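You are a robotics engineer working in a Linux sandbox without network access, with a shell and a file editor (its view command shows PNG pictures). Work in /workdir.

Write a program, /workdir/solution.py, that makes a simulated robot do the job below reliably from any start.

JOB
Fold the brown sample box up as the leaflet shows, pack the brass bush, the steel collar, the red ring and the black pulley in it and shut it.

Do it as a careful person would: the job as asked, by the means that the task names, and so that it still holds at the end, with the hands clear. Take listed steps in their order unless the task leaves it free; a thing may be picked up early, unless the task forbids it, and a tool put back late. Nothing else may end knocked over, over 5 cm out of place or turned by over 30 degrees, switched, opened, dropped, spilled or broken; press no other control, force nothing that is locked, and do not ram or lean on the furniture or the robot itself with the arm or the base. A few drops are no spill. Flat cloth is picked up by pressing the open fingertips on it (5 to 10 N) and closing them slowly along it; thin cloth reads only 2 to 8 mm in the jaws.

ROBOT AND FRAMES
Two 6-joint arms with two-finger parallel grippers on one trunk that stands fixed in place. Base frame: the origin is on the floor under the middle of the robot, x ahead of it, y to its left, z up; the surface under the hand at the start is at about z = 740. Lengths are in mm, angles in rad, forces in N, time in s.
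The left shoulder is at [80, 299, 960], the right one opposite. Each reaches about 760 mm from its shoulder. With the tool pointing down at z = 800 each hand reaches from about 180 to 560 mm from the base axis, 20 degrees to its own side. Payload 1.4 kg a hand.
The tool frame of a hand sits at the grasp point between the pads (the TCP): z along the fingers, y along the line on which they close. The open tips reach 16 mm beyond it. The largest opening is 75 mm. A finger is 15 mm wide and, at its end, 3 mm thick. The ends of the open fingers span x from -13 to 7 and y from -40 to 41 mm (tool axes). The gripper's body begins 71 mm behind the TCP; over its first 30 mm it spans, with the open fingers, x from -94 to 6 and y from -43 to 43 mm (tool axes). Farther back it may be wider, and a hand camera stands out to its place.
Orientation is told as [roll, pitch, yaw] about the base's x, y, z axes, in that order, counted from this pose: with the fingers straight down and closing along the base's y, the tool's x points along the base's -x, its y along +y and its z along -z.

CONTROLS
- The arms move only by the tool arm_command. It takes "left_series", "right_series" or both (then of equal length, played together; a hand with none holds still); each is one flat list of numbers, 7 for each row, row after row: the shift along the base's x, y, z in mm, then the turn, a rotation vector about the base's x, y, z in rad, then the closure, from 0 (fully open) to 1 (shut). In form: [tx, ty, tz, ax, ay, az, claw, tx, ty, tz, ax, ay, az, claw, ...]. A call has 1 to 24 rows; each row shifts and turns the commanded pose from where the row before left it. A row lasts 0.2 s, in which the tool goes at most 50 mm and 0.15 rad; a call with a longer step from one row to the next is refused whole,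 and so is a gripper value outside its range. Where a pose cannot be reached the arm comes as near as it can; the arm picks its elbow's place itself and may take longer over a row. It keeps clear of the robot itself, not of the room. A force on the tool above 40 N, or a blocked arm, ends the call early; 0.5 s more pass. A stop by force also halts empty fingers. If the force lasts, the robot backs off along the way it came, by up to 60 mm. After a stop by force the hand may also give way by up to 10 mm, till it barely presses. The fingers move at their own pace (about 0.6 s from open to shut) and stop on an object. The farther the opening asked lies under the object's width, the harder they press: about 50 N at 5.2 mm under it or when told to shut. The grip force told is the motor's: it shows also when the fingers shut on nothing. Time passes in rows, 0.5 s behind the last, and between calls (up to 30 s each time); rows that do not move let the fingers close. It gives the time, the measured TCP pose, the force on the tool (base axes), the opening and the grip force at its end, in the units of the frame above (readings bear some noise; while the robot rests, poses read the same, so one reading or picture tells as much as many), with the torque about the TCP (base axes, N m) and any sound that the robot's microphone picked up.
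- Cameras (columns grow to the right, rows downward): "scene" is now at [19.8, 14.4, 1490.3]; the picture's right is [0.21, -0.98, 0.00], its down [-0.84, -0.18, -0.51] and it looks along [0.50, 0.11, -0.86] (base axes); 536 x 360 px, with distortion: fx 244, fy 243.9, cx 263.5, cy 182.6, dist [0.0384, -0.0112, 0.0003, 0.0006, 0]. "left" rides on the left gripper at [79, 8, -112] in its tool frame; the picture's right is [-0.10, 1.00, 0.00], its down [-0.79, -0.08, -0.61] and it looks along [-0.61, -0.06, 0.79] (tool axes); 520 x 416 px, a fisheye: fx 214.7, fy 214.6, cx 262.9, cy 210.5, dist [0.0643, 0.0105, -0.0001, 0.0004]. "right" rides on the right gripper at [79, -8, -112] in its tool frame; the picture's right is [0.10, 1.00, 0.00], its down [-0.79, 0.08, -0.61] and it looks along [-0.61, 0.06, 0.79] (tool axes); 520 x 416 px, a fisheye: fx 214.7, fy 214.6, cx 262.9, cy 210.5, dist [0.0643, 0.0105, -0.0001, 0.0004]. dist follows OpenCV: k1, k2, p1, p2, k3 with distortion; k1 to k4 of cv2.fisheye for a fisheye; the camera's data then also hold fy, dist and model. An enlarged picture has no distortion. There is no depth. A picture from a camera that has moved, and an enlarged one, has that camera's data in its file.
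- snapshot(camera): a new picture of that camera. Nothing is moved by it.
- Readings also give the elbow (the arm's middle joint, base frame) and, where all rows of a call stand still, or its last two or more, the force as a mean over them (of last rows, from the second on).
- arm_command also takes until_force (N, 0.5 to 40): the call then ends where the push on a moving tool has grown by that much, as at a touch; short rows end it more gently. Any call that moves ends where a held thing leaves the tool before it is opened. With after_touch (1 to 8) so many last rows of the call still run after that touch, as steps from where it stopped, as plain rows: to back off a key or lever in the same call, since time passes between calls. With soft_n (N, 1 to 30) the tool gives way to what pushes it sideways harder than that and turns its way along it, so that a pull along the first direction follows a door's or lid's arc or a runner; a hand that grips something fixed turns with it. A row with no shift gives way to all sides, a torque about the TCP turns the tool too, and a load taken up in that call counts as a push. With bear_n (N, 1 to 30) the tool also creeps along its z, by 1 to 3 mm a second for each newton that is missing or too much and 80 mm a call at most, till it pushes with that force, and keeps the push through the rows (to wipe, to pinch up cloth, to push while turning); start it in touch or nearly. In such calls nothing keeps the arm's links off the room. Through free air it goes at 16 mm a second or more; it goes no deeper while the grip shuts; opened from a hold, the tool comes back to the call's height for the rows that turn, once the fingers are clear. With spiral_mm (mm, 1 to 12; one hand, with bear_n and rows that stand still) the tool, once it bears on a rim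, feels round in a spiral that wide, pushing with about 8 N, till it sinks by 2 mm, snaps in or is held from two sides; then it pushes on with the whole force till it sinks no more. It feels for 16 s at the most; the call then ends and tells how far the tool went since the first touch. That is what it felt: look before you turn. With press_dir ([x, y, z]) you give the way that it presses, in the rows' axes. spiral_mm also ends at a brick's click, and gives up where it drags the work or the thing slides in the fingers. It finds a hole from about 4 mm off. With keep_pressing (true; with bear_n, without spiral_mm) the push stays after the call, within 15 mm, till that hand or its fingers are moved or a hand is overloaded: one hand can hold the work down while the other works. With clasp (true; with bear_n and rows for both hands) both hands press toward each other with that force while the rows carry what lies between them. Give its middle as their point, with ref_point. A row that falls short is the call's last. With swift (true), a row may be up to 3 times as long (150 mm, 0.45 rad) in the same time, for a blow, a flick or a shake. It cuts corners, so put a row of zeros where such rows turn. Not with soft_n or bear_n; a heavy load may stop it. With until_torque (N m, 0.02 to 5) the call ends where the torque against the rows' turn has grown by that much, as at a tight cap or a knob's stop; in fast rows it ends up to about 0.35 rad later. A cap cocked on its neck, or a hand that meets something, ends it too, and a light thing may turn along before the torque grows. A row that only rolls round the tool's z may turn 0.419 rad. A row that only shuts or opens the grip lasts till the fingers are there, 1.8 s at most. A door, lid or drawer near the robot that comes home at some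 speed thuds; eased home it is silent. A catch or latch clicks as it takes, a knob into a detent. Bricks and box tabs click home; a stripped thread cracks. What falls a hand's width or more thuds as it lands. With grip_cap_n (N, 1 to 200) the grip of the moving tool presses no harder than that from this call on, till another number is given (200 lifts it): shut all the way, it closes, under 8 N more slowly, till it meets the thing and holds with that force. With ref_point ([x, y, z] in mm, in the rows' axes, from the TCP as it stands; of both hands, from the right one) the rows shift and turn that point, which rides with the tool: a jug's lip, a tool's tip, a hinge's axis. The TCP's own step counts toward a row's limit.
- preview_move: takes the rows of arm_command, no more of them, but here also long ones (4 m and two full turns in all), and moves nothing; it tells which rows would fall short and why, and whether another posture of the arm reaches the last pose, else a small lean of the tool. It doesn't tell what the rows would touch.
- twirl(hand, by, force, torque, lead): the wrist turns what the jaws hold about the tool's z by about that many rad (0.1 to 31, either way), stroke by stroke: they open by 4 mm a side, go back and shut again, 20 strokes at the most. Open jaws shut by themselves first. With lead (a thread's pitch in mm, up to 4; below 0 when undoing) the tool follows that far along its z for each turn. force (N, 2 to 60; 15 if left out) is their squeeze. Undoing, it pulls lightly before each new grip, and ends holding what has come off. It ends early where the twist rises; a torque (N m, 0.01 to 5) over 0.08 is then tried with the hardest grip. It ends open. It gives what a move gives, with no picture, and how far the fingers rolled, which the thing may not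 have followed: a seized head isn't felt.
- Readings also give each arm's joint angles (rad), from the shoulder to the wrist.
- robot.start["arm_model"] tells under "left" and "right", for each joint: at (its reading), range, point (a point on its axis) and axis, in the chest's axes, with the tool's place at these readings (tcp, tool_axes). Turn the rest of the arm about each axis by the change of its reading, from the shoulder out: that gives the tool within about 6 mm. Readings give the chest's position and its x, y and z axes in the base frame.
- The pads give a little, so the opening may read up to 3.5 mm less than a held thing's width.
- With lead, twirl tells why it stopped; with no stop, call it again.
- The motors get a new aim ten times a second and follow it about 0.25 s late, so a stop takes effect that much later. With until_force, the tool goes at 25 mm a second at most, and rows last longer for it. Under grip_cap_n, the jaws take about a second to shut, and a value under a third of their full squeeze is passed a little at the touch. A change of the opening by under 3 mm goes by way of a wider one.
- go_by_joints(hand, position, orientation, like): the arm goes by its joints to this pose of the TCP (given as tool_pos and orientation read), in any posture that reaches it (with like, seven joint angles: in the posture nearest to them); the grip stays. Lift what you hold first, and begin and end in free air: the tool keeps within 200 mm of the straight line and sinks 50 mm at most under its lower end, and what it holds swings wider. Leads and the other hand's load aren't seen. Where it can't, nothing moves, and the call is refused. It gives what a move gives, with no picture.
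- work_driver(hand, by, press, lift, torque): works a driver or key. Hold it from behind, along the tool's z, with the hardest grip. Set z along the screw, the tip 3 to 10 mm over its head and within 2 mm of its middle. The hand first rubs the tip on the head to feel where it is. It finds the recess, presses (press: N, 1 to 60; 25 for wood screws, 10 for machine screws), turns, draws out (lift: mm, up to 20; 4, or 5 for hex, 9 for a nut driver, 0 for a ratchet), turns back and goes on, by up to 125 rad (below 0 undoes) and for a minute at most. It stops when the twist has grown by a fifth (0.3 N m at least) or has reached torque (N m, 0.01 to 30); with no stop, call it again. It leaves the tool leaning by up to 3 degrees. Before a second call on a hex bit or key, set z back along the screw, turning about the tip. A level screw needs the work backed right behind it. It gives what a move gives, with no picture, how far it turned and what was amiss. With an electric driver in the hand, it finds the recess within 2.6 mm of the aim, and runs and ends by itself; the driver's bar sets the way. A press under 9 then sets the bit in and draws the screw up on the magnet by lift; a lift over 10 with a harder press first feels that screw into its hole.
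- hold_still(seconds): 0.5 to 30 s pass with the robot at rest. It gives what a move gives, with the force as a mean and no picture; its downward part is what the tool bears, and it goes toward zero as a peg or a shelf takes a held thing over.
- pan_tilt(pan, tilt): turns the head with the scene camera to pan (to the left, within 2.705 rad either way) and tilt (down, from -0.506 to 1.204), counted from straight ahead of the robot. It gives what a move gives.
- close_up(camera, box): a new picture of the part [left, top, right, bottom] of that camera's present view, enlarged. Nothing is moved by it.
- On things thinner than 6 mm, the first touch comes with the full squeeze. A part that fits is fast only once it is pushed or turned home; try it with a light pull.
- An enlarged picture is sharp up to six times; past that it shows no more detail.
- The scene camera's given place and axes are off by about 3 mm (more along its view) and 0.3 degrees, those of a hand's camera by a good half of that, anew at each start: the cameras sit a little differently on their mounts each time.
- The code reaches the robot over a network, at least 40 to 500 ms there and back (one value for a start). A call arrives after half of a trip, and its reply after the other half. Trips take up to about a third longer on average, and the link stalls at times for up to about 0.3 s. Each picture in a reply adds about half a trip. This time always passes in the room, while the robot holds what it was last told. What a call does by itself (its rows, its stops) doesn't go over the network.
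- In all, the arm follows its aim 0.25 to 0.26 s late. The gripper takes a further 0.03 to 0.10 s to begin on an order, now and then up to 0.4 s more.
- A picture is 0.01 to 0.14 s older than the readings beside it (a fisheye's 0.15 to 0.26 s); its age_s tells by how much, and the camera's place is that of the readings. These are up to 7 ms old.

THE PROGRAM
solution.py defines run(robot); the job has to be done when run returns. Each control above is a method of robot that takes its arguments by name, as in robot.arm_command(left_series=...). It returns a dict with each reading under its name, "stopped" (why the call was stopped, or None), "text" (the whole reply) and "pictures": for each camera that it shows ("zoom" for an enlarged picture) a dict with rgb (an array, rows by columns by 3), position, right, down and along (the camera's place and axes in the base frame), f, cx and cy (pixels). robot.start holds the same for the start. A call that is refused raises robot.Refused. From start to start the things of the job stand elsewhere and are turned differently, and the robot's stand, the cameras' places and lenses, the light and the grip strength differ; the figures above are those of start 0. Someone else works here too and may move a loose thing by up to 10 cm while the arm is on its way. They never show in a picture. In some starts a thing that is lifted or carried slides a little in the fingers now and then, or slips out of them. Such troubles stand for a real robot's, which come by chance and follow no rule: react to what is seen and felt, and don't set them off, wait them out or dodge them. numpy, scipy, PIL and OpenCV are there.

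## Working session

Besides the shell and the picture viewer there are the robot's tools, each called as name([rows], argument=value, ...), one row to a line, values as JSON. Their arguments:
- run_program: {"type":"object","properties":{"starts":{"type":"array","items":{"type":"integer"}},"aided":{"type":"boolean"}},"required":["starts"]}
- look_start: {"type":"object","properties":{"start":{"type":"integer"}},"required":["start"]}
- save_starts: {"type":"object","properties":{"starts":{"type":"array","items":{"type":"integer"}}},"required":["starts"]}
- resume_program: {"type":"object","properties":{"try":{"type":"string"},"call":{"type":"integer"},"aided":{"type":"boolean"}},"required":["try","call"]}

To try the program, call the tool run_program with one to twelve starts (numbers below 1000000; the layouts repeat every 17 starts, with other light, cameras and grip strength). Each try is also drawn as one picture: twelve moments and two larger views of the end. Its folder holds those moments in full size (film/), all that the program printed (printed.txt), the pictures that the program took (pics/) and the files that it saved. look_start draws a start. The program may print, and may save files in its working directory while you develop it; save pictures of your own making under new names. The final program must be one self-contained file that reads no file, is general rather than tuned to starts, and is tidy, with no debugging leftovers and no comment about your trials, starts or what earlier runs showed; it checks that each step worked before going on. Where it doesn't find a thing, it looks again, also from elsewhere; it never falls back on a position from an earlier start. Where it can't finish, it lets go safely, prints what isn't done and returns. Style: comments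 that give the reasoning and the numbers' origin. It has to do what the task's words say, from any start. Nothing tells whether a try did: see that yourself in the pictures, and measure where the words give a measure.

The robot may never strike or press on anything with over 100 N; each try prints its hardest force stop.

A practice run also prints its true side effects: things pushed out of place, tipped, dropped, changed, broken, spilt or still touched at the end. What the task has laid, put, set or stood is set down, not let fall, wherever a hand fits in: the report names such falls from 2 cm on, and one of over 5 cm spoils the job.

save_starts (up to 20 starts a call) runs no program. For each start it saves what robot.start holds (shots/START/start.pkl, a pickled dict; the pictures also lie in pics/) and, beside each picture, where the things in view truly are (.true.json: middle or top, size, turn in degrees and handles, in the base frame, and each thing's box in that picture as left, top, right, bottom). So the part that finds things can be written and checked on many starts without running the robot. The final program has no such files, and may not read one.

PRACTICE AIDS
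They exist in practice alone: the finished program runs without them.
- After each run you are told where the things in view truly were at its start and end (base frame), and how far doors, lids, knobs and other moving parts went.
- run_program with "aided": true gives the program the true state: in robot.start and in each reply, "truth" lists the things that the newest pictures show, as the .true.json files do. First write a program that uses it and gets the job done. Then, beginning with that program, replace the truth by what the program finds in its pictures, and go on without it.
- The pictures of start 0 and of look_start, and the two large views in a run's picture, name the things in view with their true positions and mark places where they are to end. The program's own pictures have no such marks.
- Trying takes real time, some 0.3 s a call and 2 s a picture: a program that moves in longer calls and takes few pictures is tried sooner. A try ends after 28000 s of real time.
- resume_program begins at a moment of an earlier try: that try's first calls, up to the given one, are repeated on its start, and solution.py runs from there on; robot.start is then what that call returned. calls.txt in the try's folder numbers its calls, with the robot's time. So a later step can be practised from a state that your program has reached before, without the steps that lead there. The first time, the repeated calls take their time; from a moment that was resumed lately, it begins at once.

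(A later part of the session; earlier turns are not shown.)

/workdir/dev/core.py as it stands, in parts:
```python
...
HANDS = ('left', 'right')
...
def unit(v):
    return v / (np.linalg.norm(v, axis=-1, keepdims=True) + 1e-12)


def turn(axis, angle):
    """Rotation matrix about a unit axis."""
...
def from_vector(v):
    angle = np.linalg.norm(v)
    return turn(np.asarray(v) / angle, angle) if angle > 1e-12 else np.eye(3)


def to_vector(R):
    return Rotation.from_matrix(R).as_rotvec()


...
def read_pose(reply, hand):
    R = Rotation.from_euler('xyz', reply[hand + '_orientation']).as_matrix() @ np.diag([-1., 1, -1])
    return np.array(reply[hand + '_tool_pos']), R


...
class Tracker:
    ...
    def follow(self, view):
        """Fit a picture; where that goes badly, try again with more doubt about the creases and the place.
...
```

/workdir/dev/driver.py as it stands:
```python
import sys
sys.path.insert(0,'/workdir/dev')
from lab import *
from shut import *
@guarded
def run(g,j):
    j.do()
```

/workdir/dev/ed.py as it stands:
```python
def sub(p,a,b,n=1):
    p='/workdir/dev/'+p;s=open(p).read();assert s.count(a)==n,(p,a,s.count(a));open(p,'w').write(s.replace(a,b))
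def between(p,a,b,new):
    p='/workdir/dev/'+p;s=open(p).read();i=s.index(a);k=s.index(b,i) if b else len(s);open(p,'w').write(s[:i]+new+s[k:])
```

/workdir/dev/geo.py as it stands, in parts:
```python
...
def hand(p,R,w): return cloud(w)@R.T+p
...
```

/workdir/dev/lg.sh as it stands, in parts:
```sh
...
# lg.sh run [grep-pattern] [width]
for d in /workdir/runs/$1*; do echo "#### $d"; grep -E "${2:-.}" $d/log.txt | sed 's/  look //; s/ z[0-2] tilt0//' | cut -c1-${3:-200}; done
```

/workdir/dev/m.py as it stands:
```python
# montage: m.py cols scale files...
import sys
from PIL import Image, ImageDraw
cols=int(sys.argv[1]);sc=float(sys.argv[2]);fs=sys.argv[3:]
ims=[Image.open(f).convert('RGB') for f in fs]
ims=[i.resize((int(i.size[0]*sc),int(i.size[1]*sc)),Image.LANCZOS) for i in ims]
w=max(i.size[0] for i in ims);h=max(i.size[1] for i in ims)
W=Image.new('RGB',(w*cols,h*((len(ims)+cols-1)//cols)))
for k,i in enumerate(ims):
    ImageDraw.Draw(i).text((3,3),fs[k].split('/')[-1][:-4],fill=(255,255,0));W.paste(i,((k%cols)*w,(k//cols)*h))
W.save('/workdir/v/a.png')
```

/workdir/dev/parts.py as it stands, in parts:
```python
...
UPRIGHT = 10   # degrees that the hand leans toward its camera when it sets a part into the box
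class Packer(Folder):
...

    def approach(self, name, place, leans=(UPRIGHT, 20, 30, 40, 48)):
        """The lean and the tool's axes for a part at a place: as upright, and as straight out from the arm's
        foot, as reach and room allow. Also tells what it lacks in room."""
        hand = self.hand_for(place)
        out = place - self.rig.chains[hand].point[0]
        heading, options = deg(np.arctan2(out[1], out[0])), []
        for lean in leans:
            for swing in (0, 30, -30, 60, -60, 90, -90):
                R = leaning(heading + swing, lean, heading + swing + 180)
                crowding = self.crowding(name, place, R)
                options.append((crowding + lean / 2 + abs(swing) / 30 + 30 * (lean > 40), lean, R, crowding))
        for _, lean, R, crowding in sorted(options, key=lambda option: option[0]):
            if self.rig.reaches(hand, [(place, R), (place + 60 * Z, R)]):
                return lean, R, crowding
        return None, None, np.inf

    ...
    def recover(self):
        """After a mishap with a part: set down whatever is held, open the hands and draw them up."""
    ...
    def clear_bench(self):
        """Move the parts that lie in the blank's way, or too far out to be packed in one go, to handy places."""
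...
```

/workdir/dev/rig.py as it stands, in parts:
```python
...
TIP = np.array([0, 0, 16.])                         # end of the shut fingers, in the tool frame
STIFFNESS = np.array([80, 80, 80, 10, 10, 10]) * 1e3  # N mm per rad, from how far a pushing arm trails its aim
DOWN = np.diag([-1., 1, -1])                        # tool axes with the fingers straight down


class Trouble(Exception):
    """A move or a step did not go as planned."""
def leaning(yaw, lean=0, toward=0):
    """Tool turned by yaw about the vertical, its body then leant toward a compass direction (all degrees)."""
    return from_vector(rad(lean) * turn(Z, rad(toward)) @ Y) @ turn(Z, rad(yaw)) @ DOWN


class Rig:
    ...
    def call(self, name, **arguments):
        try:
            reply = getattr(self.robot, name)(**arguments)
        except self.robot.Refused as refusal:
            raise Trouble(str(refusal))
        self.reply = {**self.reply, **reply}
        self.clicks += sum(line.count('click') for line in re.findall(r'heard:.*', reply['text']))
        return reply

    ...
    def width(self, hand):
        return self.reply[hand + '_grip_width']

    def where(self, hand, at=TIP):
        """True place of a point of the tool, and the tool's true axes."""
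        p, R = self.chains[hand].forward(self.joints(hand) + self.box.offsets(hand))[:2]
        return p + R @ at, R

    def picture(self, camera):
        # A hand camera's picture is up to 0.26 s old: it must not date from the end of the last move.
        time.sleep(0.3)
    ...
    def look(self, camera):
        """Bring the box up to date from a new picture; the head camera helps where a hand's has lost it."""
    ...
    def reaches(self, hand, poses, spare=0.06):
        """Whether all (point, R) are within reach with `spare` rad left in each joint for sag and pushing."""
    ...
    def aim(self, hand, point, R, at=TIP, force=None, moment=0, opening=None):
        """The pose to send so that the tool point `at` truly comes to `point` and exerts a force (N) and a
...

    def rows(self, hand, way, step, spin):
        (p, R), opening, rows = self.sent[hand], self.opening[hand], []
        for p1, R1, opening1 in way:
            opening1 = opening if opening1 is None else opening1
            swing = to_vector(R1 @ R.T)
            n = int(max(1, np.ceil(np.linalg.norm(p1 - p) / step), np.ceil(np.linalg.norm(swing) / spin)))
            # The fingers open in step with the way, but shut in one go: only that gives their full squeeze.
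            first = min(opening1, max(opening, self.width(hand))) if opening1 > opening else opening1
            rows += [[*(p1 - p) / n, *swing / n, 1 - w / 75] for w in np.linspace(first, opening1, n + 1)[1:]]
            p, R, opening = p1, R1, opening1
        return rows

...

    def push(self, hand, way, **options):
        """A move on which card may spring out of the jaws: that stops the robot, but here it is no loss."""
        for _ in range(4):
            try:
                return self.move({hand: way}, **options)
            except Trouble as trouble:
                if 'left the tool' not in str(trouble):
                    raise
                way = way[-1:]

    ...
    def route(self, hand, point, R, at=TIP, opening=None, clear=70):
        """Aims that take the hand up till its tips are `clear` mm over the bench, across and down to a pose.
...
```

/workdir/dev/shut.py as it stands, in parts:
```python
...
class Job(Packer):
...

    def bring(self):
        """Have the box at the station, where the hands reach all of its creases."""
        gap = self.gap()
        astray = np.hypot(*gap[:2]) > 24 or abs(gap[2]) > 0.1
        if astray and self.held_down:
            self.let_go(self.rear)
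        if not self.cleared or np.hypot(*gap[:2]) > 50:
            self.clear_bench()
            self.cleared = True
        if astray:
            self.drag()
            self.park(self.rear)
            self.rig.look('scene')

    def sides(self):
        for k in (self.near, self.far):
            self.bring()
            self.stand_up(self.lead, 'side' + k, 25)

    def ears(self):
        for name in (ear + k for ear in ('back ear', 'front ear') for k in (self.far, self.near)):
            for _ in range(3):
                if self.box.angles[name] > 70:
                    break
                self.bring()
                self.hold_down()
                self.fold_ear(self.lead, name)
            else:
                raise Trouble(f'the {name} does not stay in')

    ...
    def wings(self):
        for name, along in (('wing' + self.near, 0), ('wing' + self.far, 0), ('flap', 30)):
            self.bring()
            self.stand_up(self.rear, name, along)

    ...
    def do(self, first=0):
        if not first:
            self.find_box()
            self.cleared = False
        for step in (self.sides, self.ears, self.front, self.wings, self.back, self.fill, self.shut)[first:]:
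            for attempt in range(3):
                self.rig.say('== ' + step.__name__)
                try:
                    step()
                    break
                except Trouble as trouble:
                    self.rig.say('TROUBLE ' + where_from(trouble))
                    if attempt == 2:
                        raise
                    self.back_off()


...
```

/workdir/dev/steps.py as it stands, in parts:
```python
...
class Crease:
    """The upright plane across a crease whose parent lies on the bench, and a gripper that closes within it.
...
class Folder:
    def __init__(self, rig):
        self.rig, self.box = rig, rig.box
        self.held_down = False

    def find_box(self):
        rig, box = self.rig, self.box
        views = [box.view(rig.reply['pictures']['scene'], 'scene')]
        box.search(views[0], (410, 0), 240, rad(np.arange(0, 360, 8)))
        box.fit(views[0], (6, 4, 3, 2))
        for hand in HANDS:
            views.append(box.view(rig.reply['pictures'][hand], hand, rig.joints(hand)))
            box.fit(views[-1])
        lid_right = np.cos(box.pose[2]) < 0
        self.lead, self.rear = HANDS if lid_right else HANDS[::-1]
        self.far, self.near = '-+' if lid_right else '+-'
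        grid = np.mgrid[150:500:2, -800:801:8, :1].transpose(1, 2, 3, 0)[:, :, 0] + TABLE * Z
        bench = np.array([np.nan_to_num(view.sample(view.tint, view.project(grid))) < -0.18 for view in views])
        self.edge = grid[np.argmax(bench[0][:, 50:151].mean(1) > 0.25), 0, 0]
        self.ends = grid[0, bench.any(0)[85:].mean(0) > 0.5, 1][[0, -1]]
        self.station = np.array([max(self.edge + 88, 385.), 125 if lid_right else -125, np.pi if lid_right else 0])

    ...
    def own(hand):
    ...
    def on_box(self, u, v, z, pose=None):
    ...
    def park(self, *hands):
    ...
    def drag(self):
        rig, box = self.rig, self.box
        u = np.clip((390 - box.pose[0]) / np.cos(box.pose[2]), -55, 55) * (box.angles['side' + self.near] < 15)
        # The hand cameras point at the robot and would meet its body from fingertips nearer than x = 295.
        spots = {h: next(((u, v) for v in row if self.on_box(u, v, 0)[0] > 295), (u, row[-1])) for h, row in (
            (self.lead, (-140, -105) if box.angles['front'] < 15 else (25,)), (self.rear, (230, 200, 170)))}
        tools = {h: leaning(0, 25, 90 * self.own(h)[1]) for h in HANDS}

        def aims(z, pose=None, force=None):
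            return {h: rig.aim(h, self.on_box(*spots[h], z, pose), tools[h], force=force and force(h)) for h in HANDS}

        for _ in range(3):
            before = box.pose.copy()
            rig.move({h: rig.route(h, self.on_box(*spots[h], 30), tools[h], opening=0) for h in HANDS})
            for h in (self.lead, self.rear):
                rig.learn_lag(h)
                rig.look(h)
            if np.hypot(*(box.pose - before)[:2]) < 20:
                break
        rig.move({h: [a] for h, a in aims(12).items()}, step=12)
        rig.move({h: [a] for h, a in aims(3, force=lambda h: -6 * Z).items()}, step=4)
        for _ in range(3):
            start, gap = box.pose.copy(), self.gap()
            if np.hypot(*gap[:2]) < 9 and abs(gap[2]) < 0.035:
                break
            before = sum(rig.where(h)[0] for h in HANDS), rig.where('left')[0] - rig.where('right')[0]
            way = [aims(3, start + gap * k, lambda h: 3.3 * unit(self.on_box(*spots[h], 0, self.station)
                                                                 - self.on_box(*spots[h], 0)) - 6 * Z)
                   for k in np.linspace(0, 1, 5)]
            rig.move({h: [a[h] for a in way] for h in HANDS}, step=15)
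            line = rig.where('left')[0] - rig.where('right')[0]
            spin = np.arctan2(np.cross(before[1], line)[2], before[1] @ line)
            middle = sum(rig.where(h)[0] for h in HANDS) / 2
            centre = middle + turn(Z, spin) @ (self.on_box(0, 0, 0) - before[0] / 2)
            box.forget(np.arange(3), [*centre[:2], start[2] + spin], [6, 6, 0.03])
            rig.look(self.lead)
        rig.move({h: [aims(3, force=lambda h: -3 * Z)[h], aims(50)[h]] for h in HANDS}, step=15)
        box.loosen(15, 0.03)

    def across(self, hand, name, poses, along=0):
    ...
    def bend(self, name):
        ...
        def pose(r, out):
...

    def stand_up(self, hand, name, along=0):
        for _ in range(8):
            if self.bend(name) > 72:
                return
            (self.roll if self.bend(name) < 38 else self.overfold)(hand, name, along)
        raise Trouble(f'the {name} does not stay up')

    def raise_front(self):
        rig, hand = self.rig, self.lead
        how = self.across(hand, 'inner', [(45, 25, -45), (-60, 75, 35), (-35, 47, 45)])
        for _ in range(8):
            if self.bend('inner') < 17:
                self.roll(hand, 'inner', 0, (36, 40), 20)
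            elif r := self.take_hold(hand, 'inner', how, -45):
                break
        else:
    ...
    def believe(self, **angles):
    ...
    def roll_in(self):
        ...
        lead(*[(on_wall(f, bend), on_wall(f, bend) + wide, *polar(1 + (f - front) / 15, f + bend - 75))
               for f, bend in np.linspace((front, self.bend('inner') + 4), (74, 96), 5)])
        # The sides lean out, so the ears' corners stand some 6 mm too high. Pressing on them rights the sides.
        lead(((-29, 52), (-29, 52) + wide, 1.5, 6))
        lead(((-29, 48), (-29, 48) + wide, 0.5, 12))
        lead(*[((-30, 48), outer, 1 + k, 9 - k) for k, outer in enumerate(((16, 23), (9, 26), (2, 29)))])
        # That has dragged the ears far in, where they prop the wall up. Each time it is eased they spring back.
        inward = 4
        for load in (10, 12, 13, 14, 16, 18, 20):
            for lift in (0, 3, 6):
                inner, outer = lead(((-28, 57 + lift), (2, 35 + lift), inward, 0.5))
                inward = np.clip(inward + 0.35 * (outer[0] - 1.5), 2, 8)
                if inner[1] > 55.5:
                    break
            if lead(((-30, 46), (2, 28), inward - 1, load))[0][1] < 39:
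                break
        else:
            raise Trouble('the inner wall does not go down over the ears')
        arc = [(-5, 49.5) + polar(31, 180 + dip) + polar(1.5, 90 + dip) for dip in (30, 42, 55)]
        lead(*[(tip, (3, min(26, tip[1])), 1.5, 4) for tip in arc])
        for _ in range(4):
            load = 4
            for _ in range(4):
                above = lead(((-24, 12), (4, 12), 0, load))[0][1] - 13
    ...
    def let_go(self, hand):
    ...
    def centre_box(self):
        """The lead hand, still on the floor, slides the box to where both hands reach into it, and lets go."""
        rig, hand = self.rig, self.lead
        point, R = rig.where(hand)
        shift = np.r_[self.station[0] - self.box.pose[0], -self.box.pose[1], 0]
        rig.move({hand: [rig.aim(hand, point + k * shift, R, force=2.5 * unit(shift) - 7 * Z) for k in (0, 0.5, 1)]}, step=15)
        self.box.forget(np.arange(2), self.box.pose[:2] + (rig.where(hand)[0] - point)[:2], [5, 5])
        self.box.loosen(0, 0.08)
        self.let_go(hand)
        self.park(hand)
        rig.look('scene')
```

```bash
cd /workdir/dev; cp driver.py ../solution.py
python3 - <<'E'
from ed import *
between('rig.py','    def rows(self, hand, way, step, spin):','    def push(self', '''    def steps(self, hand, way, step, spin):
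        """A way cut into aims that lie at most `step` mm and `spin` rad apart."""
        (p, R), opening, aims = self.sent[hand], self.opening[hand], []
        for p1, R1, opening1 in way:
            opening1 = opening if opening1 is None else opening1
            swing = to_vector(R1 @ R.T)
            n = int(max(1, np.ceil(np.linalg.norm(p1 - p) / step), np.ceil(np.linalg.norm(swing) / spin)))
            # The fingers open in step with the way, but shut in one go: only that gives their full squeeze.
            first = min(opening1, max(opening, self.width(hand))) if opening1 > opening else opening1
            aims += [(p + k * (p1 - p), from_vector(k * swing) @ R, first + k * (opening1 - first))
                     for k in np.arange(1, n + 1) / n]
            p, R, opening = p1, R1, opening1
        return aims

    def rows(self, hand, aims):
        before = [self.sent[hand], *aims]
        return [float(x) for (p1, R1, opening), (p, R, *_) in zip(aims, before)
                for x in (*p1 - p, *to_vector(R1 @ R.T), np.clip(1 - opening / 75, 0, 1))]

    def move(self, ways, step=45, spin=0.14, **options):
        """Send each hand along its way, a list of aims, by at most `step` mm and `spin` rad a row."""
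        while any(ways.values()):
            ways = {h: self.steps(h, way or [(*self.sent[h], None)], step, spin) for h, way in ways.items()}
            count = min(24, max(map(len, ways.values())))
            part = {h: (way + way[-1:] * count)[:count] for h, way in ways.items()}
            reply = self.call('arm_command', **{h + '_series': self.rows(h, part[h]) for h in ways}, **options)
            short = {h: (int(row), float(mm), float(angle)) for h, row, mm, angle in re.findall(SHORT, reply['text'])}
            # A row that falls short is the call's last, and the aim stays at the nearest pose within reach.
            count = min([count] + [row for row, _, _ in short.values()])
            for h in ways:
                (p, R, self.opening[h]), (p1, R1) = part[h][count - 1], read_pose(reply, h)
                _, mm, angle = short.get(h, (0, 0, 0))
                self.sent[h] = p + mm * unit(p1 - p), from_vector(angle * unit(to_vector(R1 @ R.T))) @ R
            if 'commanded pose is now the measured' in reply['text']:
                # A stop takes the load off both arms; one that only holds the work down has to bear on it again.
                idle = {h: [(*self.sent[h], None)] for h in HANDS if h not in ways}
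                self.sent = {h: read_pose(reply, h) for h in HANDS}
                self.move(idle, step=6)
            # Aims lie beyond their poses by the load's worth, and ways through the air have room to spare.
            if reply['stopped'] or any(mm > (25 if step > 30 else 8) or angle > 0.15 for _, mm, angle in short.values()):
                raise Trouble(reply['stopped'] or 'a pose was out of reach')
            ways = {h: way[count:] for h, way in ways.items()}

    def meets_body(self, hand, point, R, at):
        """Whether the robot would refuse to press down at a pose because the hand comes too near its trunk."""
        way = self.route(hand, point + 50 * Z, R, at, 75)[:-2] + [self.aim(hand, point, R, at, -4 * Z, opening=75)]
        rows = self.rows(hand, self.steps(hand, way, np.inf, np.inf))
        return "robot's body" in self.call('preview_move', **{hand + '_series': rows})['text']

''')
sub('rig.py','''DOWN = np.diag([-1., 1, -1])                        # tool axes with the fingers straight down
''','''DOWN = np.diag([-1., 1, -1])                        # tool axes with the fingers straight down
SHORT = r'(left|right) hand out of reach.*?\\(row (\\d+): .*?short by ([\\d.]+) mm and ([\\d.]+) rad'
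''')
sub('rig.py','''            self.reply = {**self.reply, **reply}''','''            self.reply = {**self.reply, **reply}''',0) if 0 else None
sub('parts.py','leans=(UPRIGHT, 20, 30, 40, 48)','leans=(UPRIGHT, 20, 30, 40, 48, -15, -30)')
sub('parts.py','''                options.append((crowding + lean / 2 + abs(swing) / 30 + 30 * (lean > 40), lean, R, crowding))''',
'''                options.append((crowding + abs(lean - UPRIGHT) / 2 + abs(swing) / 30 + 30 * (lean > 40), lean, R, crowding))''')
sub('parts.py','''            if self.rig.reaches(hand, [(place, R), (place + 60 * Z, R)]):
''','''            if self.rig.reaches(hand, [(place, R), (place + 60 * Z, R)]) and not (
                    place[0] < 370 and self.rig.meets_body(hand, place - 6 * X, R, TIP)):
''')
between('steps.py','''        for _ in range(3):
            start, gap = box.pose.copy(), self.gap()''','''            before = sum(rig.where''','''        for _ in range(3):
            start, gap = box.pose.copy(), self.gap()
            if np.hypot(*gap[:2]) < 7 and abs(gap[2]) < 0.03:
                break
''')
sub('steps.py','''            rig.look(self.lead)
        rig.move({h: [aims(3, force''','''            rig.look(self.lead)
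            # A fingertip may have slid on the card.
            spots = {h: ((rig.where(h)[0] - self.on_box(0, 0, 0)) @ turn(Z, box.pose[2]))[:2] for h in HANDS}
        rig.move({h: [aims(3, force''')
between('shut.py','    def bring(self):','    def ears(self):','''    def bring(self, crease=None):
        """Have the box at the station, where the hands reach all of its creases. One that is to be pressed on
        has to lie over the bench, and so far out that the gripper clears the trunk."""
        pressed = crease is not None and crease[-1] == self.near and self.bend(crease) < 38
        self.station[0] = max(self.edge + (115 if pressed else 88), 388)
        for _ in range(4):
            gap = self.gap()
            astray = np.hypot(*gap[:2]) > 24 or abs(gap[2]) > 0.1 or (
                pressed and Crease(self.rig, crease, Y).origin[0] < max(self.edge + 13, 286))
            if astray and self.held_down:
                self.let_go(self.rear)
            if not self.cleared or np.hypot(*gap[:2]) > 50:
                self.clear_bench()
                self.cleared = True
            if not astray:
                return
            self.drag()
            self.park(self.rear)
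            self.rig.look('scene')
        raise Trouble('the box does not come to where the hands can work on it')

    def stand_up(self, hand, name, along=0):
        for _ in range(8):
            if self.bend(name) > 72:
                return
            self.bring(name)
            (self.roll if self.bend(name) < 38 else self.overfold)(hand, name, along)
        raise Trouble(f'the {name} does not stay up')

    def sides(self):
        for k in (self.near, self.far):
            self.stand_up(self.lead, 'side' + k, 25)

''')
sub('shut.py','''            self.bring()
            self.stand_up(self.rear''','''            self.stand_up(self.rear''')
between('steps.py','    def stand_up(self','    def raise_front','')
E
grep -n "def drag" -A12 steps.py | head -5; cat ed.py; grep -n "SHORT" lab.py | head -2
```

```text
81:    def drag(self):
82-        rig, box = self.rig, self.box
83-        u = np.clip((390 - box.pose[0]) / np.cos(box.pose[2]), -55, 55) * (box.angles['side' + self.near] < 15)
84-        # The hand cameras point at the robot and would meet its body from fingertips nearer than x = 295.
85-        spots = {h: next(((u, v) for v in row if self.on_box(u, v, 0)[0] > 295), (u, row[-1])) for h, row in (
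def sub(p,a,b,n=1):
    p='/workdir/dev/'+p;s=open(p).read();assert s.count(a)==n,(p,a,s.count(a));open(p,'w').write(s.replace(a,b))
def between(p,a,b,new):
    p='/workdir/dev/'+p;s=open(p).read();i=s.index(a);k=s.index(b,i) if b else len(s);open(p,'w').write(s[:i]+new+s[k:])
9:SHORT={'right side':'side+','left side':'side-','right front ear':'front ear+','left front ear':'front ear-','right back ear':'back ear+','left back ear':'back ear-','front wall':'front','wall top':'top','inner wall':'inner','back wall':'back','lid':'lid','lid flap':'flap','right lid wing':'wing+','left lid wing':'wing-'}
50:    def ta(s): return {SHORT[n[17:]]:t['now'] for n,t in s.truth.items() if 'now' in t and n[17:] in SHORT}
```

```bash
cd /workdir/dev; python3 - <<'E'
from ed import *
between('shut.py','    def bring(self, crease=None):','            if astray and self.held_down','''    def bring(self, crease=None):
        """Have the box at the station, where the hands reach all of its creases. One that is to be pressed on
        has to lie over the bench, and so far out that the gripper clears the trunk."""
        pressed = crease is not None and crease[-1] == self.near and self.bend(crease) < 38
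        self.station[0] = max(self.edge + (115 if crease else 88), 388)
        for _ in range(4):
            gap = self.gap()
            astray = np.hypot(*gap[:2]) > self.slack or abs(gap[2]) > self.slack / 240 or (
                pressed and Crease(self.rig, crease, Y).origin[0] < max(self.edge + 13, 286))
            self.slack = 24
''')
sub('shut.py','''            self.cleared = False
''','''            self.cleared, self.slack = False, 24
''')
sub('shut.py','''        self.held_down = False
        self.recover()''','''        self.held_down, self.slack = False, 10
        self.recover()''')
sub('steps.py','''max(self.edge + 88, 385.), 125 if lid_right else -125,''','''max(self.edge + 88, 388.), 132 if lid_right else -132,''')
sub('steps.py','''        tools = {h: leaning(0, 25, 90 * self.own(h)[1]) for h in HANDS}
''','''        # Inside the box the gripper has to stand nearly upright to clear the walls.
        tools = {h: leaning(0, 10 if spots[h][1] == 25 else 25, 90 * self.own(h)[1]) for h in HANDS}
''')
sub('steps.py','''shift = np.r_[self.station[0] - self.box.pose[0]''','''shift = np.r_[max(self.edge + 88, 388) - self.box.pose[0]''')
E
cd ..; awk '/== front/{f=1} f' runs/083_start107/log.txt | awk '/== wings/{exit} {print}' | sed 's/  look //; s/ z[0-2] tilt0//; s/M \[[^]]*\]//' | cut -c1-190 | head -80
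```

```text
  !! 236 == front
right 1.00 138 d0 #238 t442 box 402,-128,1 (true 400,-122,2) s+=80(80) fe+=75(75) be+=73(72) s-=79(79) fe-=78(78) be-=79(77)
    244 shut inner w72.5 g7 F [-1.  -1.5 21. ]  
    246 shut inner w72.5 g7 F [-0.9  0.1 22.5]  
    248 shut inner w72.5 g7 F [ 0.1  0.4 21.2]  
    250 shut inner w68.2 g8 F [-0.2  1.3 22.2]  
    252 held inner w48.0 g14 F [ 1.1 -0.6 21. ]  to=26.4 in=16.6
right 0.99 148 d0 #256 t472 box 403,-129,1 (true 400,-122,2) to=2(8) in=13(3) s+=80(80) fe+=75(75) be+=73(72) s-=79(79) fe-=78(78) be-=79(77)
right 0.99 141 d0 #258 t474 box 404,-129,1 (true 400,-122,2) to=2(8) in=12(3) s+=80(80) fe+=75(75) be+=73(72) s-=79(79) fe-=78(78) be-=79(77)
    263 shut inner w60.1 g6 F [-0.8 -1.6 18.5]  to=7.8 in=2.8
    265 held inner w46.8 g10 F [-1.3  0.7 15.8]  to=26.5 in=29.0
right 1.00 146 d0 #269 t496 box 404,-130,1 (true 400,-122,2) to=3(9) in=18(11) s+=80(80) fe+=75(75) be+=73(72) s-=79(79) fe-=78(78) be-=78(77)
right 1.00 177 d0 #271 t500 box 404,-129,1 (true 400,-122,2) to=3(9) in=17(11) s+=80(80) fe+=75(75) be+=72(72) s-=79(79) fe-=78(78) be-=78(77)
    274 caught inner w4.3 g1 F [ 1.3 -1.2  0.4]  fr=2.1 to=17.9 in=18.7
    275 pinched inner w2.0 g52 F [-0.8  0.5  1.8]  to=19.7 in=22.3
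    276 up r30 front w2.0 g50 F [-0.4 -3.4  0.9]  fe-=83.8 fr=71.1 to=15.5 in=13.5 fe+=83.4 s+=74.7
    278 top 64 60 2.0 front w2.3 g51 F [ 1.1 -5.7 11.1]  fe-=78.0 fr=53.2 to=63.8 in=23.5 fe+=76.4 s+=74.6
    279 top 52 51 1.4 front w2.3 g51 F [ 1.6 -6.  10.1]  fe-=78.0 fr=44.9 to=74.0 in=21.4 fe+=75.1 s+=74.6
    280 top 40 40 1.3 front w2.3 g51 F [ 0.9 -5.7  8.3]  fe-=78.0 fr=35.0 to=84.6 in=20.4 fe+=75.0 s+=74.6
    281 top 28 26 1.3 front w2.3 g50 F [ 2.1 -6.4  8.5]  fe-=80.0 fr=24.0 to=95.3 in=20.0 fe+=80.0 s+=76.1
    282 top 17 8 1.0 front w2.3 g51 F [ 2.2 -8.6  5.7]  fe-=81.9 fr=8.6 to=110.4 in=19.5 fe+=81.9 s+=76.9
    283 top 15 3 -0.3 front w2.3 g51 F [ 0.9 -9.1  4.9]  fe-=81.6 fr=3.7 to=116.2 in=18.8 fe+=81.6 s+=76.8
    284 top held front w2.0 g51 F [-0.1 -9.4  4.7]  fe-=81.6 fr=3.3 to=117.4 in=17.8 fe+=81.6 s+=76.8
right 0.96 201 d0 #288 t531 box 399,-128,0 (true 399,-121,2) fr=24(24) to=69(67) in=12(13) s+=80(77) fe+=75(75) be+=72(72) s-=79(79) fe-=78(78) be-=78(77)
right 1.00 188 d0 #290 t536 box 399,-127,1 (true 399,-121,2) fr=22(24) to=70(67) in=12(13) s+=80(77) fe+=75(75) be+=72(72) s-=78(79) fe-=78(78) be-=78(77)
    291 [-23.  56.  30.  25.  -0.   4.] [-14.  54.] [41. 24.] front w62.4 g0 F [ 1.6 -3.1  7.4]  fe-=121.6 fr=74.4 to=86.9 in=13.8 fe+=121.1 s+=83.9
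    292 [-29.  52.  25.  21.   2.   6.] [-23.  51.] [32. 20.] front w62.4 g0 F [-0.6 -3.9  7.6]  fe-=135.9 fr=84.0 to=86.3 in=13.8 fe+=135.2 s+=91.7
    293 [-29.  48.  25.  17.   0.  12.] [-21.  49.] [34. 19.] front w62.8 g2 F [ 1.3 -4.5 16.8]  fe-=135.9 fr=84.1 to=86.3 in=13.8 fe+=135.3 s+=91.7
    294 [-30  48   2  29   3   7] [-24.  51.] [ 8. 32.] front w37.1 g0 F [-0.9 -5.3  8.1]  fe-=134.5 fr=83.3 to=87.2 in=13.5 fe+=133.3 s+=91.7
    295 [-28.  57.   2.  35.   4.   0.] [-28.  57.] [ 2. 35.] front w37.4 g3 F [-1.1 -3.6  2.3]  fe-=106.7 s-=86.0 fr=83.8 to=80.1 in=14.0 fe+=103.6
   > 296 stopped in row 7 (right hand): the held thing left the tool; the commanded pose is now the measured one
    298 [-30.  46.   2.  28.   3.  10.] [-36.  44.] [-4. 26.] front w36.3 g2 F [-0.1 -0.8  8.3]  fe-=98.5 s-=91.8 fr=84.8 to=89.8 in=20.4 fe+=93.1 s+=90.5
    299 [-28.  57.   2.  35.   4.   0.] [-35.  54.] [-5. 32.] front w36.7 g4 F [-1.4 -2.5  0. ]  fe-=89.0 fr=82.3 to=87.0 in=18.1 fe+=89.0 s+=88.8
    300 [-28.  60.   2.  38.   2.   0.] [-33.  54.] [-2. 32.] front w37.8 g4 F [ 3.3 -0.3 -0.4]  fe-=88.7 fr=79.2 to=85.8 in=17.1 fe+=88.7 s+=88.2
    301 [-28.  63.   2.  41.   2.   0.] [-33.  55.] [-2. 33.] front w37.8 g3 F [ 2.4 -1.7 -2.3]  fe-=88.7 fr=79.2 to=85.8 in=17.1 fe+=88.7 s+=88.2
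   > 302 stopped in row 3 (right hand): the held thing left the tool; the commanded pose is now the measured one
    304 [-30.  46.   2.  28.   1.  12.] [-33.  46.] [-1. 27.] front w37.8 g3 F [-0.8 -1.8 13.7]  fe-=89.0 fr=77.8 to=85.2 in=27.0 fe+=89.0 s+=90.0
    305 [-28.  57.   2.  35.   2.   0.] [-35.  56.] [-5. 34.] front w37.4 g1 F [ 0.5 -1.1 -0.1]  fe-=88.3 fr=76.1 to=85.7 in=16.2 fe+=88.3 s+=87.9
    306 [-30.  46.   2.  28.   1.  13.] [-34.  46.] [-2. 26.] front w37.8 g3 F [-0.2 -2.9 14.7]  fe-=89.3 fr=77.5 to=83.4 in=29.8 fe+=89.3 s+=89.9
    307 [-28.  57.   2.  35.   2.   0.] [-35.  55.] [-5. 33.] front w37.4 g1 F [-2.1 -0.8  0.7]  fe-=88.4 fr=76.1 to=86.6 in=17.1 fe+=88.4 s+=88.3
    308 [-28.  60.   2.  38.   2.   0.] [-35.  56.] [-5. 34.] front w37.4 g2 F [-0.4 -0.8  0.9]  fe-=88.4 fr=75.9 to=86.4 in=17.1 fe+=88.4 s+=88.2
    309 [-30.  46.   2.  28.   1.  14.] [-34.  46.] [-2. 26.] front w37.8 g4 F [ 1.7 -2.5 14.5]  fe-=89.5 fr=77.0 to=82.9 in=30.4 fe+=89.4 s+=90.0
    310 [-28.  57.   2.  35.   2.   0.] [-34.  55.] [-4. 33.] front w37.4 g2 F [-1.6 -0.3  0.3]  fe-=88.5 fr=75.9 to=87.2 in=17.9 fe+=88.5 s+=88.7
    311 [-28.  60.   2.  38.   2.   0.] [-35.  57.] [-5. 34.] front w37.4 g2 F [ 0.5 -0.5 -0.3]  fe-=88.4 fr=75.6 to=86.9 in=17.8 fe+=88.4 s+=88.5
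    312 [-30.  46.   2.  28.   1.  16.] [-32.  46.] [ 0. 27.] front w37.4 g3 F [ 0.4 -1.8 17.3]  fe-=89.4 fr=77.4 to=83.1 in=30.3 fe+=89.4 s+=90.0
    313 [-28.  57.   2.  35.   2.   0.] [-35.  55.] [-5. 33.] front w37.1 g1 F [-0.4  0.6  0.6]  fe-=88.4 fr=76.3 to=86.3 in=18.0 fe+=88.4 s+=88.4
    314 [-28.  60.   2.  38.   2.   0.] [-34.  55.] [-4. 33.] front w37.1 g2 F [-0.4 -0.5  0.2]  fe-=88.4 fr=76.2 to=86.2 in=18.0 fe+=88.4 s+=88.3
    315 [-28.  63.   2.  41.   2.   0.] [-35.  56.] [-5. 35.] front w37.1 g1 F [-0.6 -1.1 -0.5]  fe-=88.4 fr=76.0 to=85.9 in=18.0 fe+=88.4 s+=88.2
    316 [-30.  46.   2.  28.   1.  18.] [-33.  45.] [-0. 26.] front w37.8 g4 F [ 0.8 -2.  16.5]  fe-=89.7 fr=76.6 to=80.2 in=34.7 fe+=89.6 s+=90.0
    317 [-28.  57.   2.  35.   2.   0.] [-35.  55.] [-5. 33.] front w37.1 g2 F [-0.7 -1.  -0.1]  fe-=88.4 fr=75.5 to=85.6 in=19.9 fe+=88.4 s+=88.5
    318 [-28.  60.   2.  38.   2.   0.] [-35.  56.] [-5. 34.] front w37.1 g2 F [-0.3 -1.7 -1.2]  fe-=88.4 fr=75.3 to=85.4 in=19.9 fe+=88.4 s+=88.4
    319 [-30.  46.   2.  28.   1.  20.] [-33.  43.] [-1. 24.] front w37.8 g4 F [ 2.  -1.2 18.1]  fe-=90.2 fr=77.7 to=74.0 in=44.6 fe+=90.2 s+=90.1
  !! 319 TROUBLE the inner wall does not go down over the ears @ front:157 roll_in:377
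scene 0.96 245 d1 #328 t610 box 402,-99,1 (true 398,-95,2) fr=28(48) to=72(68) in=9(20) s+=81(80) fe+=78(79) be+=73(72) s-=80(79) fe-=78(80) be-=80(77)
left 0.99 203 d0 #329 t610 box 403,-100,1 (true 398,-95,2) fr=17(48) to=81(68) in=15(20) s+=82(80) fe+=77(79) be+=71(72) s-=79(79) fe-=78(80) be-=78(77)
right 1.00 160 d1 #330 t610 box 397,-95,0 (true 398,-95,2) fr=39(48) to=86(68) in=17(20) s+=82(80) fe+=77(79) be+=74(72) s-=78(79) fe-=77(80) be-=84(77)
  !! 330 == front
left 1.00 193 d0 #332 t616 box 398,-98,0 (true 398,-95,2) fr=41(48) to=81(68) in=10(20) s+=82(80) fe+=77(79) be+=71(71) s-=79(79) fe-=81(80) be-=82(77)
right 1.00 160 d0 #337 t624 box 399,-98,0 (true 398,-95,2) fr=43(46) to=76(72) in=15(20) s+=82(80) fe+=77(79) be+=71(71) s-=80(79) fe-=80(79) be-=81(77)
    338 [-23.  56.  30.  25.  -0.   3.] [-14.  56.] [40. 26.] front w61.6 g0 F [-1.1 -3.   4.6]  fe-=116.4 s-=82.9 fr=84.0 to=72.5 in=19.9 fe+=115.9
    339 [-29.  52.  25.  21.   2.   6.] [-21.  53.] [33. 23.] front w62.0 g0 F [ 0.4 -4.7  8.7]  fe-=127.3 s-=87.9 fr=91.7 to=72.4 in=19.5 fe+=126.8
    340 [-29.  48.  25.  17.   0.  12.] [-19.  50.] [35. 21.] front w62.0 g2 F [-1.2 -4.2 15.8]  fe-=127.5 s-=88.3 fr=91.7 to=73.7 in=18.3 fe+=127.0
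    341 [-30  48   2  29   3   7] [-24.  51.] [ 8. 32.] front w37.4 g0 F [ 0.1 -3.3  7. ]  fe-=129.2 s-=91.6 fr=91.6 to=77.7 in=17.6 fe+=127.6
    342 [-28.  57.   2.  35.   4.   0.] [-28.  57.] [ 3. 35.] front w37.8 g2 F [-0.8 -3.3  0.9]  fe-=103.3 s-=85.7 fr=88.7 to=71.9 in=19.2 fe+=92.9
    343 [-30.  46.   2.  28.   4.  10.] [-28.  33.] [ 4. 16.] front w36.3 g2 F [ 1.5 -0.7  4. ]  fe-=90.0 s-=90.0 fr=87.9 to=96.7 in=32.4 fe+=90.0 s+=90.0
    344 [-24.  25.   3.  25.   2.   4.] [-24.  22.] [ 3. 22.] front w27.7 g5 F [-1.5 -2.8  0.8]  fe-=89.5 s-=90.0 fr=88.6 to=97.5 in=51.9 fe+=89.5 s+=90.0
    345 [-24  12   4  12   0   4] [-23.  17.] [ 5. 17.] front w28.1 g2 F [0.  1.  4.8]  fe-=89.5 s-=90.0 fr=88.7 to=97.7 in=54.9 fe+=89.5 s+=90.0
    346 [-24.  12.   4.  12.   0.   5.] [-24.  13.] [ 4. 13.] front w28.1 g2 F [-3.1 -0.3  5.4]  fe-=89.5 s-=90.0 fr=88.7 to=97.7 in=57.3 fe+=89.5 s+=90.0
    348 low [-2. 14.] front w8.6 g28 F [-0.5  0.  -0.3]  fe-=89.6 s-=88.4 fr=89.9 to=71.5 in=108.7 fe+=89.6 s+=88.4
    350 drag 8 13.0 front w8.6 g29 F [ 1.9 -0.5  8.3]  fe-=89.6 s-=88.4 fr=89.9 to=72.2 in=108.0 fe+=89.6 s+=88.4
    352 drag 20 11.3 front w8.6 g29 F [ 0.6 -0.1 18. ]  fe-=89.6 s-=88.5 fr=89.8 to=73.4 in=106.9 fe+=89.6 s+=88.5
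    354 drag 26 10.3 front w9.0 g29 F [ 0.   0.3 21.8]  fe-=89.6 s-=88.6 fr=89.8 to=75.4 in=104.9 fe+=89.6 s+=88.6
    356 drag 30 9.3 front w9.0 g29 F [-0.1  0.4 26.2]  fe-=89.6 s-=88.7 fr=89.7 to=79.9 in=100.6 fe+=89.6 s+=88.7
   > 357 heard: click, click
    358 drag 33 8.2 front w9.0 g29 F [-1.4  0.6 29.8]  fe-=89.6 s-=88.7 fr=89.8 to=80.2 in=100.3 fe+=89.6 s+=88.7
right 1.00 188 d0 #362 t664 box 400,-101,1 (true 398,-95,2) fr=89(90) to=80(80) in=100(99) s+=90(89) fe+=90(90) be+=71(71) s-=90(89) fe-=90(90) be-=81(77)
```

```bash
cd /workdir/dev; python3 - <<'E'
from ed import *
sub('steps.py','''        for load in (10, 12, 13, 14, 16, 18, 20):
            for lift in (0, 3, 6):''','''        for load in (10, 12, 13, 14, 16, 18, 20):
            if load in (12, 14, 18):
                # The wall's spring may have slid the box from under the holding hand.
                self.believe(front=(82, 6), top=(86, 4), inner=(22, 6), **{'side' + k: (88, 3) for k in '+-'},
                             **{'front ear' + k: (95, 10) for k in '+-'})
                self.box.follow(rig.picture(hand))
                c = Crease(rig, 'front', **how)
            for lift in (0, 3, 6):''')
E
cd ..; for s in 102 103 104 106 107; do awk '/== fill/{f=1} f' runs/083_start$s/log.txt | grep -E '!! [0-9]+ (brass|steel|red|black|the)' | awk '{printf "%s:%s:%s ", $4,substr($5,1,1),$6} END{print ""}'; done; grep -B8 -A3 "not where it was put" runs/083_start107/log.txt | cut -c1-170; grep -B8 "not between" runs/083_start100/log.txt | cut -c1-170
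```

```text
bush:l:1.00 bush:l:1.00 bush:l:1.00 pulley:l:1.00 pulley:l:0.95 collar:r:0.96 collar:r:0.75 ring:r:1.00 ring:r:0.95 bush:l:1.00 collar:l:1.00 ring:l:1.00 pulley:l:0.75 
bush:l:1.00 bush:l:1.00 pulley:l:1.00 pulley:l:1.00 collar:r:0.97 collar:r:0.70 ring:r:1.00 ring:r:1.00 bush:l:1.00 collar:l:1.00 ring:l:1.00 pulley:l:0.70 
bush:l:1.00 bush:l:1.00 pulley:l:1.00 pulley:l:0.90 ring:r:1.00 ring:r:1.00 collar:r:0.97 collar:r:0.80 bush:l:1.00 collar:l:0.94 ring:l:1.00 pulley:l:0.85 
bush:l:1.00 bush:s:1.00 bush:l:1.00 bush:s:0.90 bush:l:1.00 bush:l:1.00 bush:l:1.00 pulley:l:1.00 pulley:l:1.00 ring:r:1.00 ring:r:1.00 collar:r:0.92 collar:r:0.80 bush:l:1.00 collar:l:0.90 ring:l:1.00 pulley:l:0.90 
collar:r:0.91 collar:r:0.50 steel:c:is collar:s:0.69 collar:l:0.61 collar:r:0.74 collar:s:0.69 collar:l:0.60 collar:r:0.60 collar:r:0.70 ring:r:1.00 ring:r:1.00 pulley:l:1.00 pulley:l:1.00 bush:l:1.00 bush:l:0.95 bush:r:1.00 collar:r:0.89 ring:r:1.00 pulley:r:1.00 
  !! 559 steel collar right 0.91
    559 part steel collar right [ 371.7 -425.9   -0. ] err [ -7.3 -11.9] true z (8.0, 0)
    562 ground 3.4 steel collar w63.6 g0 F [0.1 0.1 8.3] M [-2.3  1.4 -0.4] 
    564 gripped steel collar w39.0 g51 F [-0.1  0.4 -0.2] M [-0.3  0.2  0.1] 
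  look right 0.98 84 d0 #566 t1038 box 384,-8,2 (true 379,-1,1 z1 tilt0) fr=89(90) to=76(81) in=101(98) ba=32(25) fl=80(79) s+=91(89) fe+=90(90) be+=85(81) w+=83(80) s-=8
    570 set 2.1 steel collar w39.0 g51 F [-0.5  0.1  5.6] M [-0.8 -0.2 -0.3] 
  !! 574 steel collar right 0.50
    574 part steel collar right None err None true z (11.0, 0)
  !! 574 the steel collar is not where it was put
  look scene 0.98 209 d0 #577 t1055 box 384,-8,2 (true 379,-1,1 z1 tilt0) fr=88(90) to=76(81) in=101(98) ba=30(25) fl=80(79) s+=90(89) fe+=90(90) be+=84(81) w+=84(80) s-=
  !! 577 steel collar scene 0.69
  look left 1.00 239 d0 #578 t1055 box 385,-8,1 (true 379,-1,1 z1 tilt0) fr=89(90) to=76(81) in=101(98) ba=24(25) fl=82(79) s+=91(89) fe+=90(90) be+=82(81) w+=84(80) s-=8
  !! 52 steel collar right 0.98
    52 part steel collar right [ 423.  -420.3    0. ] err [-4.  -5.3] true z (8.0, 0)
  !! 54 brass bush left 0.90
    54 part brass bush left [697.4 450.    0. ] err [16.4  3. ] true z (10.0, 0)
  !! 56 brass bush left 0.98
    56 part brass bush left [699.1 449.8   0. ] err [18.1  2.8] true z (10.0, 0)
    59 ground 8.6 brass bush w65.5 g0 F [-0.6  0.   9.2] M [-0.4  0.3 -1.1] 
    62 gripped brass bush w0.0 g45 F [ 0.3 -0.4 -0.8] M [ 0.  -0.3  0. ] 
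  !! 62 the brass bush is not between the fingers
```

```bash
cd /workdir; python3 dev/m.py 3 1 runs/083_start107/ov574.png runs/083_start103/ov5[6-9]?.png runs/083_start100/ov056.png; ls runs/083_start103/ov5[6-9]?.png; sed -n '/!! 62 the brass/,+16p' runs/083_start100/log.txt | cut -c1-150; cat dev/t20.py dev/t21.py
```

```text
runs/083_start103/ov560.png
runs/083_start103/ov568.png
runs/083_start103/ov572.png
runs/083_start103/ov575.png
runs/083_start103/ov577.png
runs/083_start103/ov586.png
runs/083_start103/ov592.png
runs/083_start103/ov598.png
  !! 62 the brass bush is not between the fingers
  look scene 0.96 242 d0 #65 t107 box 489,173,185 (true 485,173,185 z1 tilt0) 
  !! 65 brass bush scene 0.80
    65 part brass bush scene [700.4 448.9   0. ] err [2.4 0.9] true z (10.0, 0)
  look left 0.99 252 d0 #66 t107 box 489,172,185 (true 485,173,185 z1 tilt0) 
  !! 66 brass bush left 0.75
  look right 0.99 188 d0 #67 t107 box 489,172,185 (true 485,173,185 z1 tilt0) 
  !! 67 brass bush right 0.00
  !! 69 brass bush left 0.85
    69 part brass bush left [718.6 456.9   0. ] err [20.6  8.9] true z (10.0, 0)
  !! 71 brass bush left 0.80
    71 part brass bush left [720.3 456.7  -0. ] err [22.3  8.7] true z (10.0, 0)
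    74 ground 8.8 brass bush w65.7 g0 F [-3.9 -1.3  7. ] M [1.4 0.  0.8] 
    77 gripped brass bush w26.7 g60 F [-2.2 -0.5  0.1] M [-0.1  0.  -0.2] 
    81 set 3.8 brass bush w26.7 g60 F [-1.8 -0.8  6.8] M [0.1 0.4 0. ] 
  !! 85 brass bush left 1.00
    85 part brass bush left [491.9 439.2   0. ] err [7.9 3.2] true z (10.0, 0)
from pv import *
import sys,os
if not os.path.exists('/tmp/pv2.pkl'):
    V=[v for s in range(34) for v in start_views(s)]
    for d in sorted(glob.glob('/workdir/runs/080_start*')):
        s=int(d.split('start')[1]);g=Rig(R0(pickle.load(open(f'/workdir/shots/{s}/start.pkl','rb'))))
        for f in sorted(glob.glob(d+'/view00[2-8].pkl')):
            data,c,q,x,P,casts,ta=pickle.load(open(f,'rb'));g.box.x,g.box.P,g.box.casts=x,P,casts
            T={**true(s),**{n:np.array(ta[n]['centre']) for n in PARTS if n in ta}}
            V.append((f'r{s}#{f[-7:-4]}{c}',g.box.view(data,c,q),T))
    pickle.dump(V,open('/tmp/pv2.pkl','wb'))
V=pickle.load(open('/tmp/pv2.pkl','rb'))
k=int(sys.argv[1]);R=[]
for tag,v,T in V[k::2]:
    c=np.array([460,{'t':290 if 'left' in tag else -290,'e':0}[tag[-1]],740.])
    for n in PARTS:
        p,sc=find_part(v,n,c,(270,600 if 'scene' in tag else 340))
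        d=(p-T[n])[:2] if n in T else np.ones(2)*99
        R.append((tag,n,sc,np.hypot(*d),p))
pickle.dump(R,open(f'/tmp/r{k}.pkl','wb'))
import pickle,numpy as np
R=pickle.load(open('/tmp/r0.pkl','rb'))+pickle.load(open('/tmp/r1.pkl','rb'))
for n in sorted({r[1] for r in R}):
    T=np.array([r[2] for r in R if r[1]==n and r[3]<45]);F=sorted([(round(float(r[2]),2),r[0],r[4][:2].round().tolist()) for r in R if r[1]==n and r[3]>=45],reverse=True)
    print(n,'true',len(T),'>0.8',(T>0.8).sum(),'>0.9',(T>0.9).sum(),'false',F[:4])
print([(r[0],round(float(r[2]),2),round(float(r[3]))) for r in R if r[0].startswith('r31') and 'collar' in r[1]])
```

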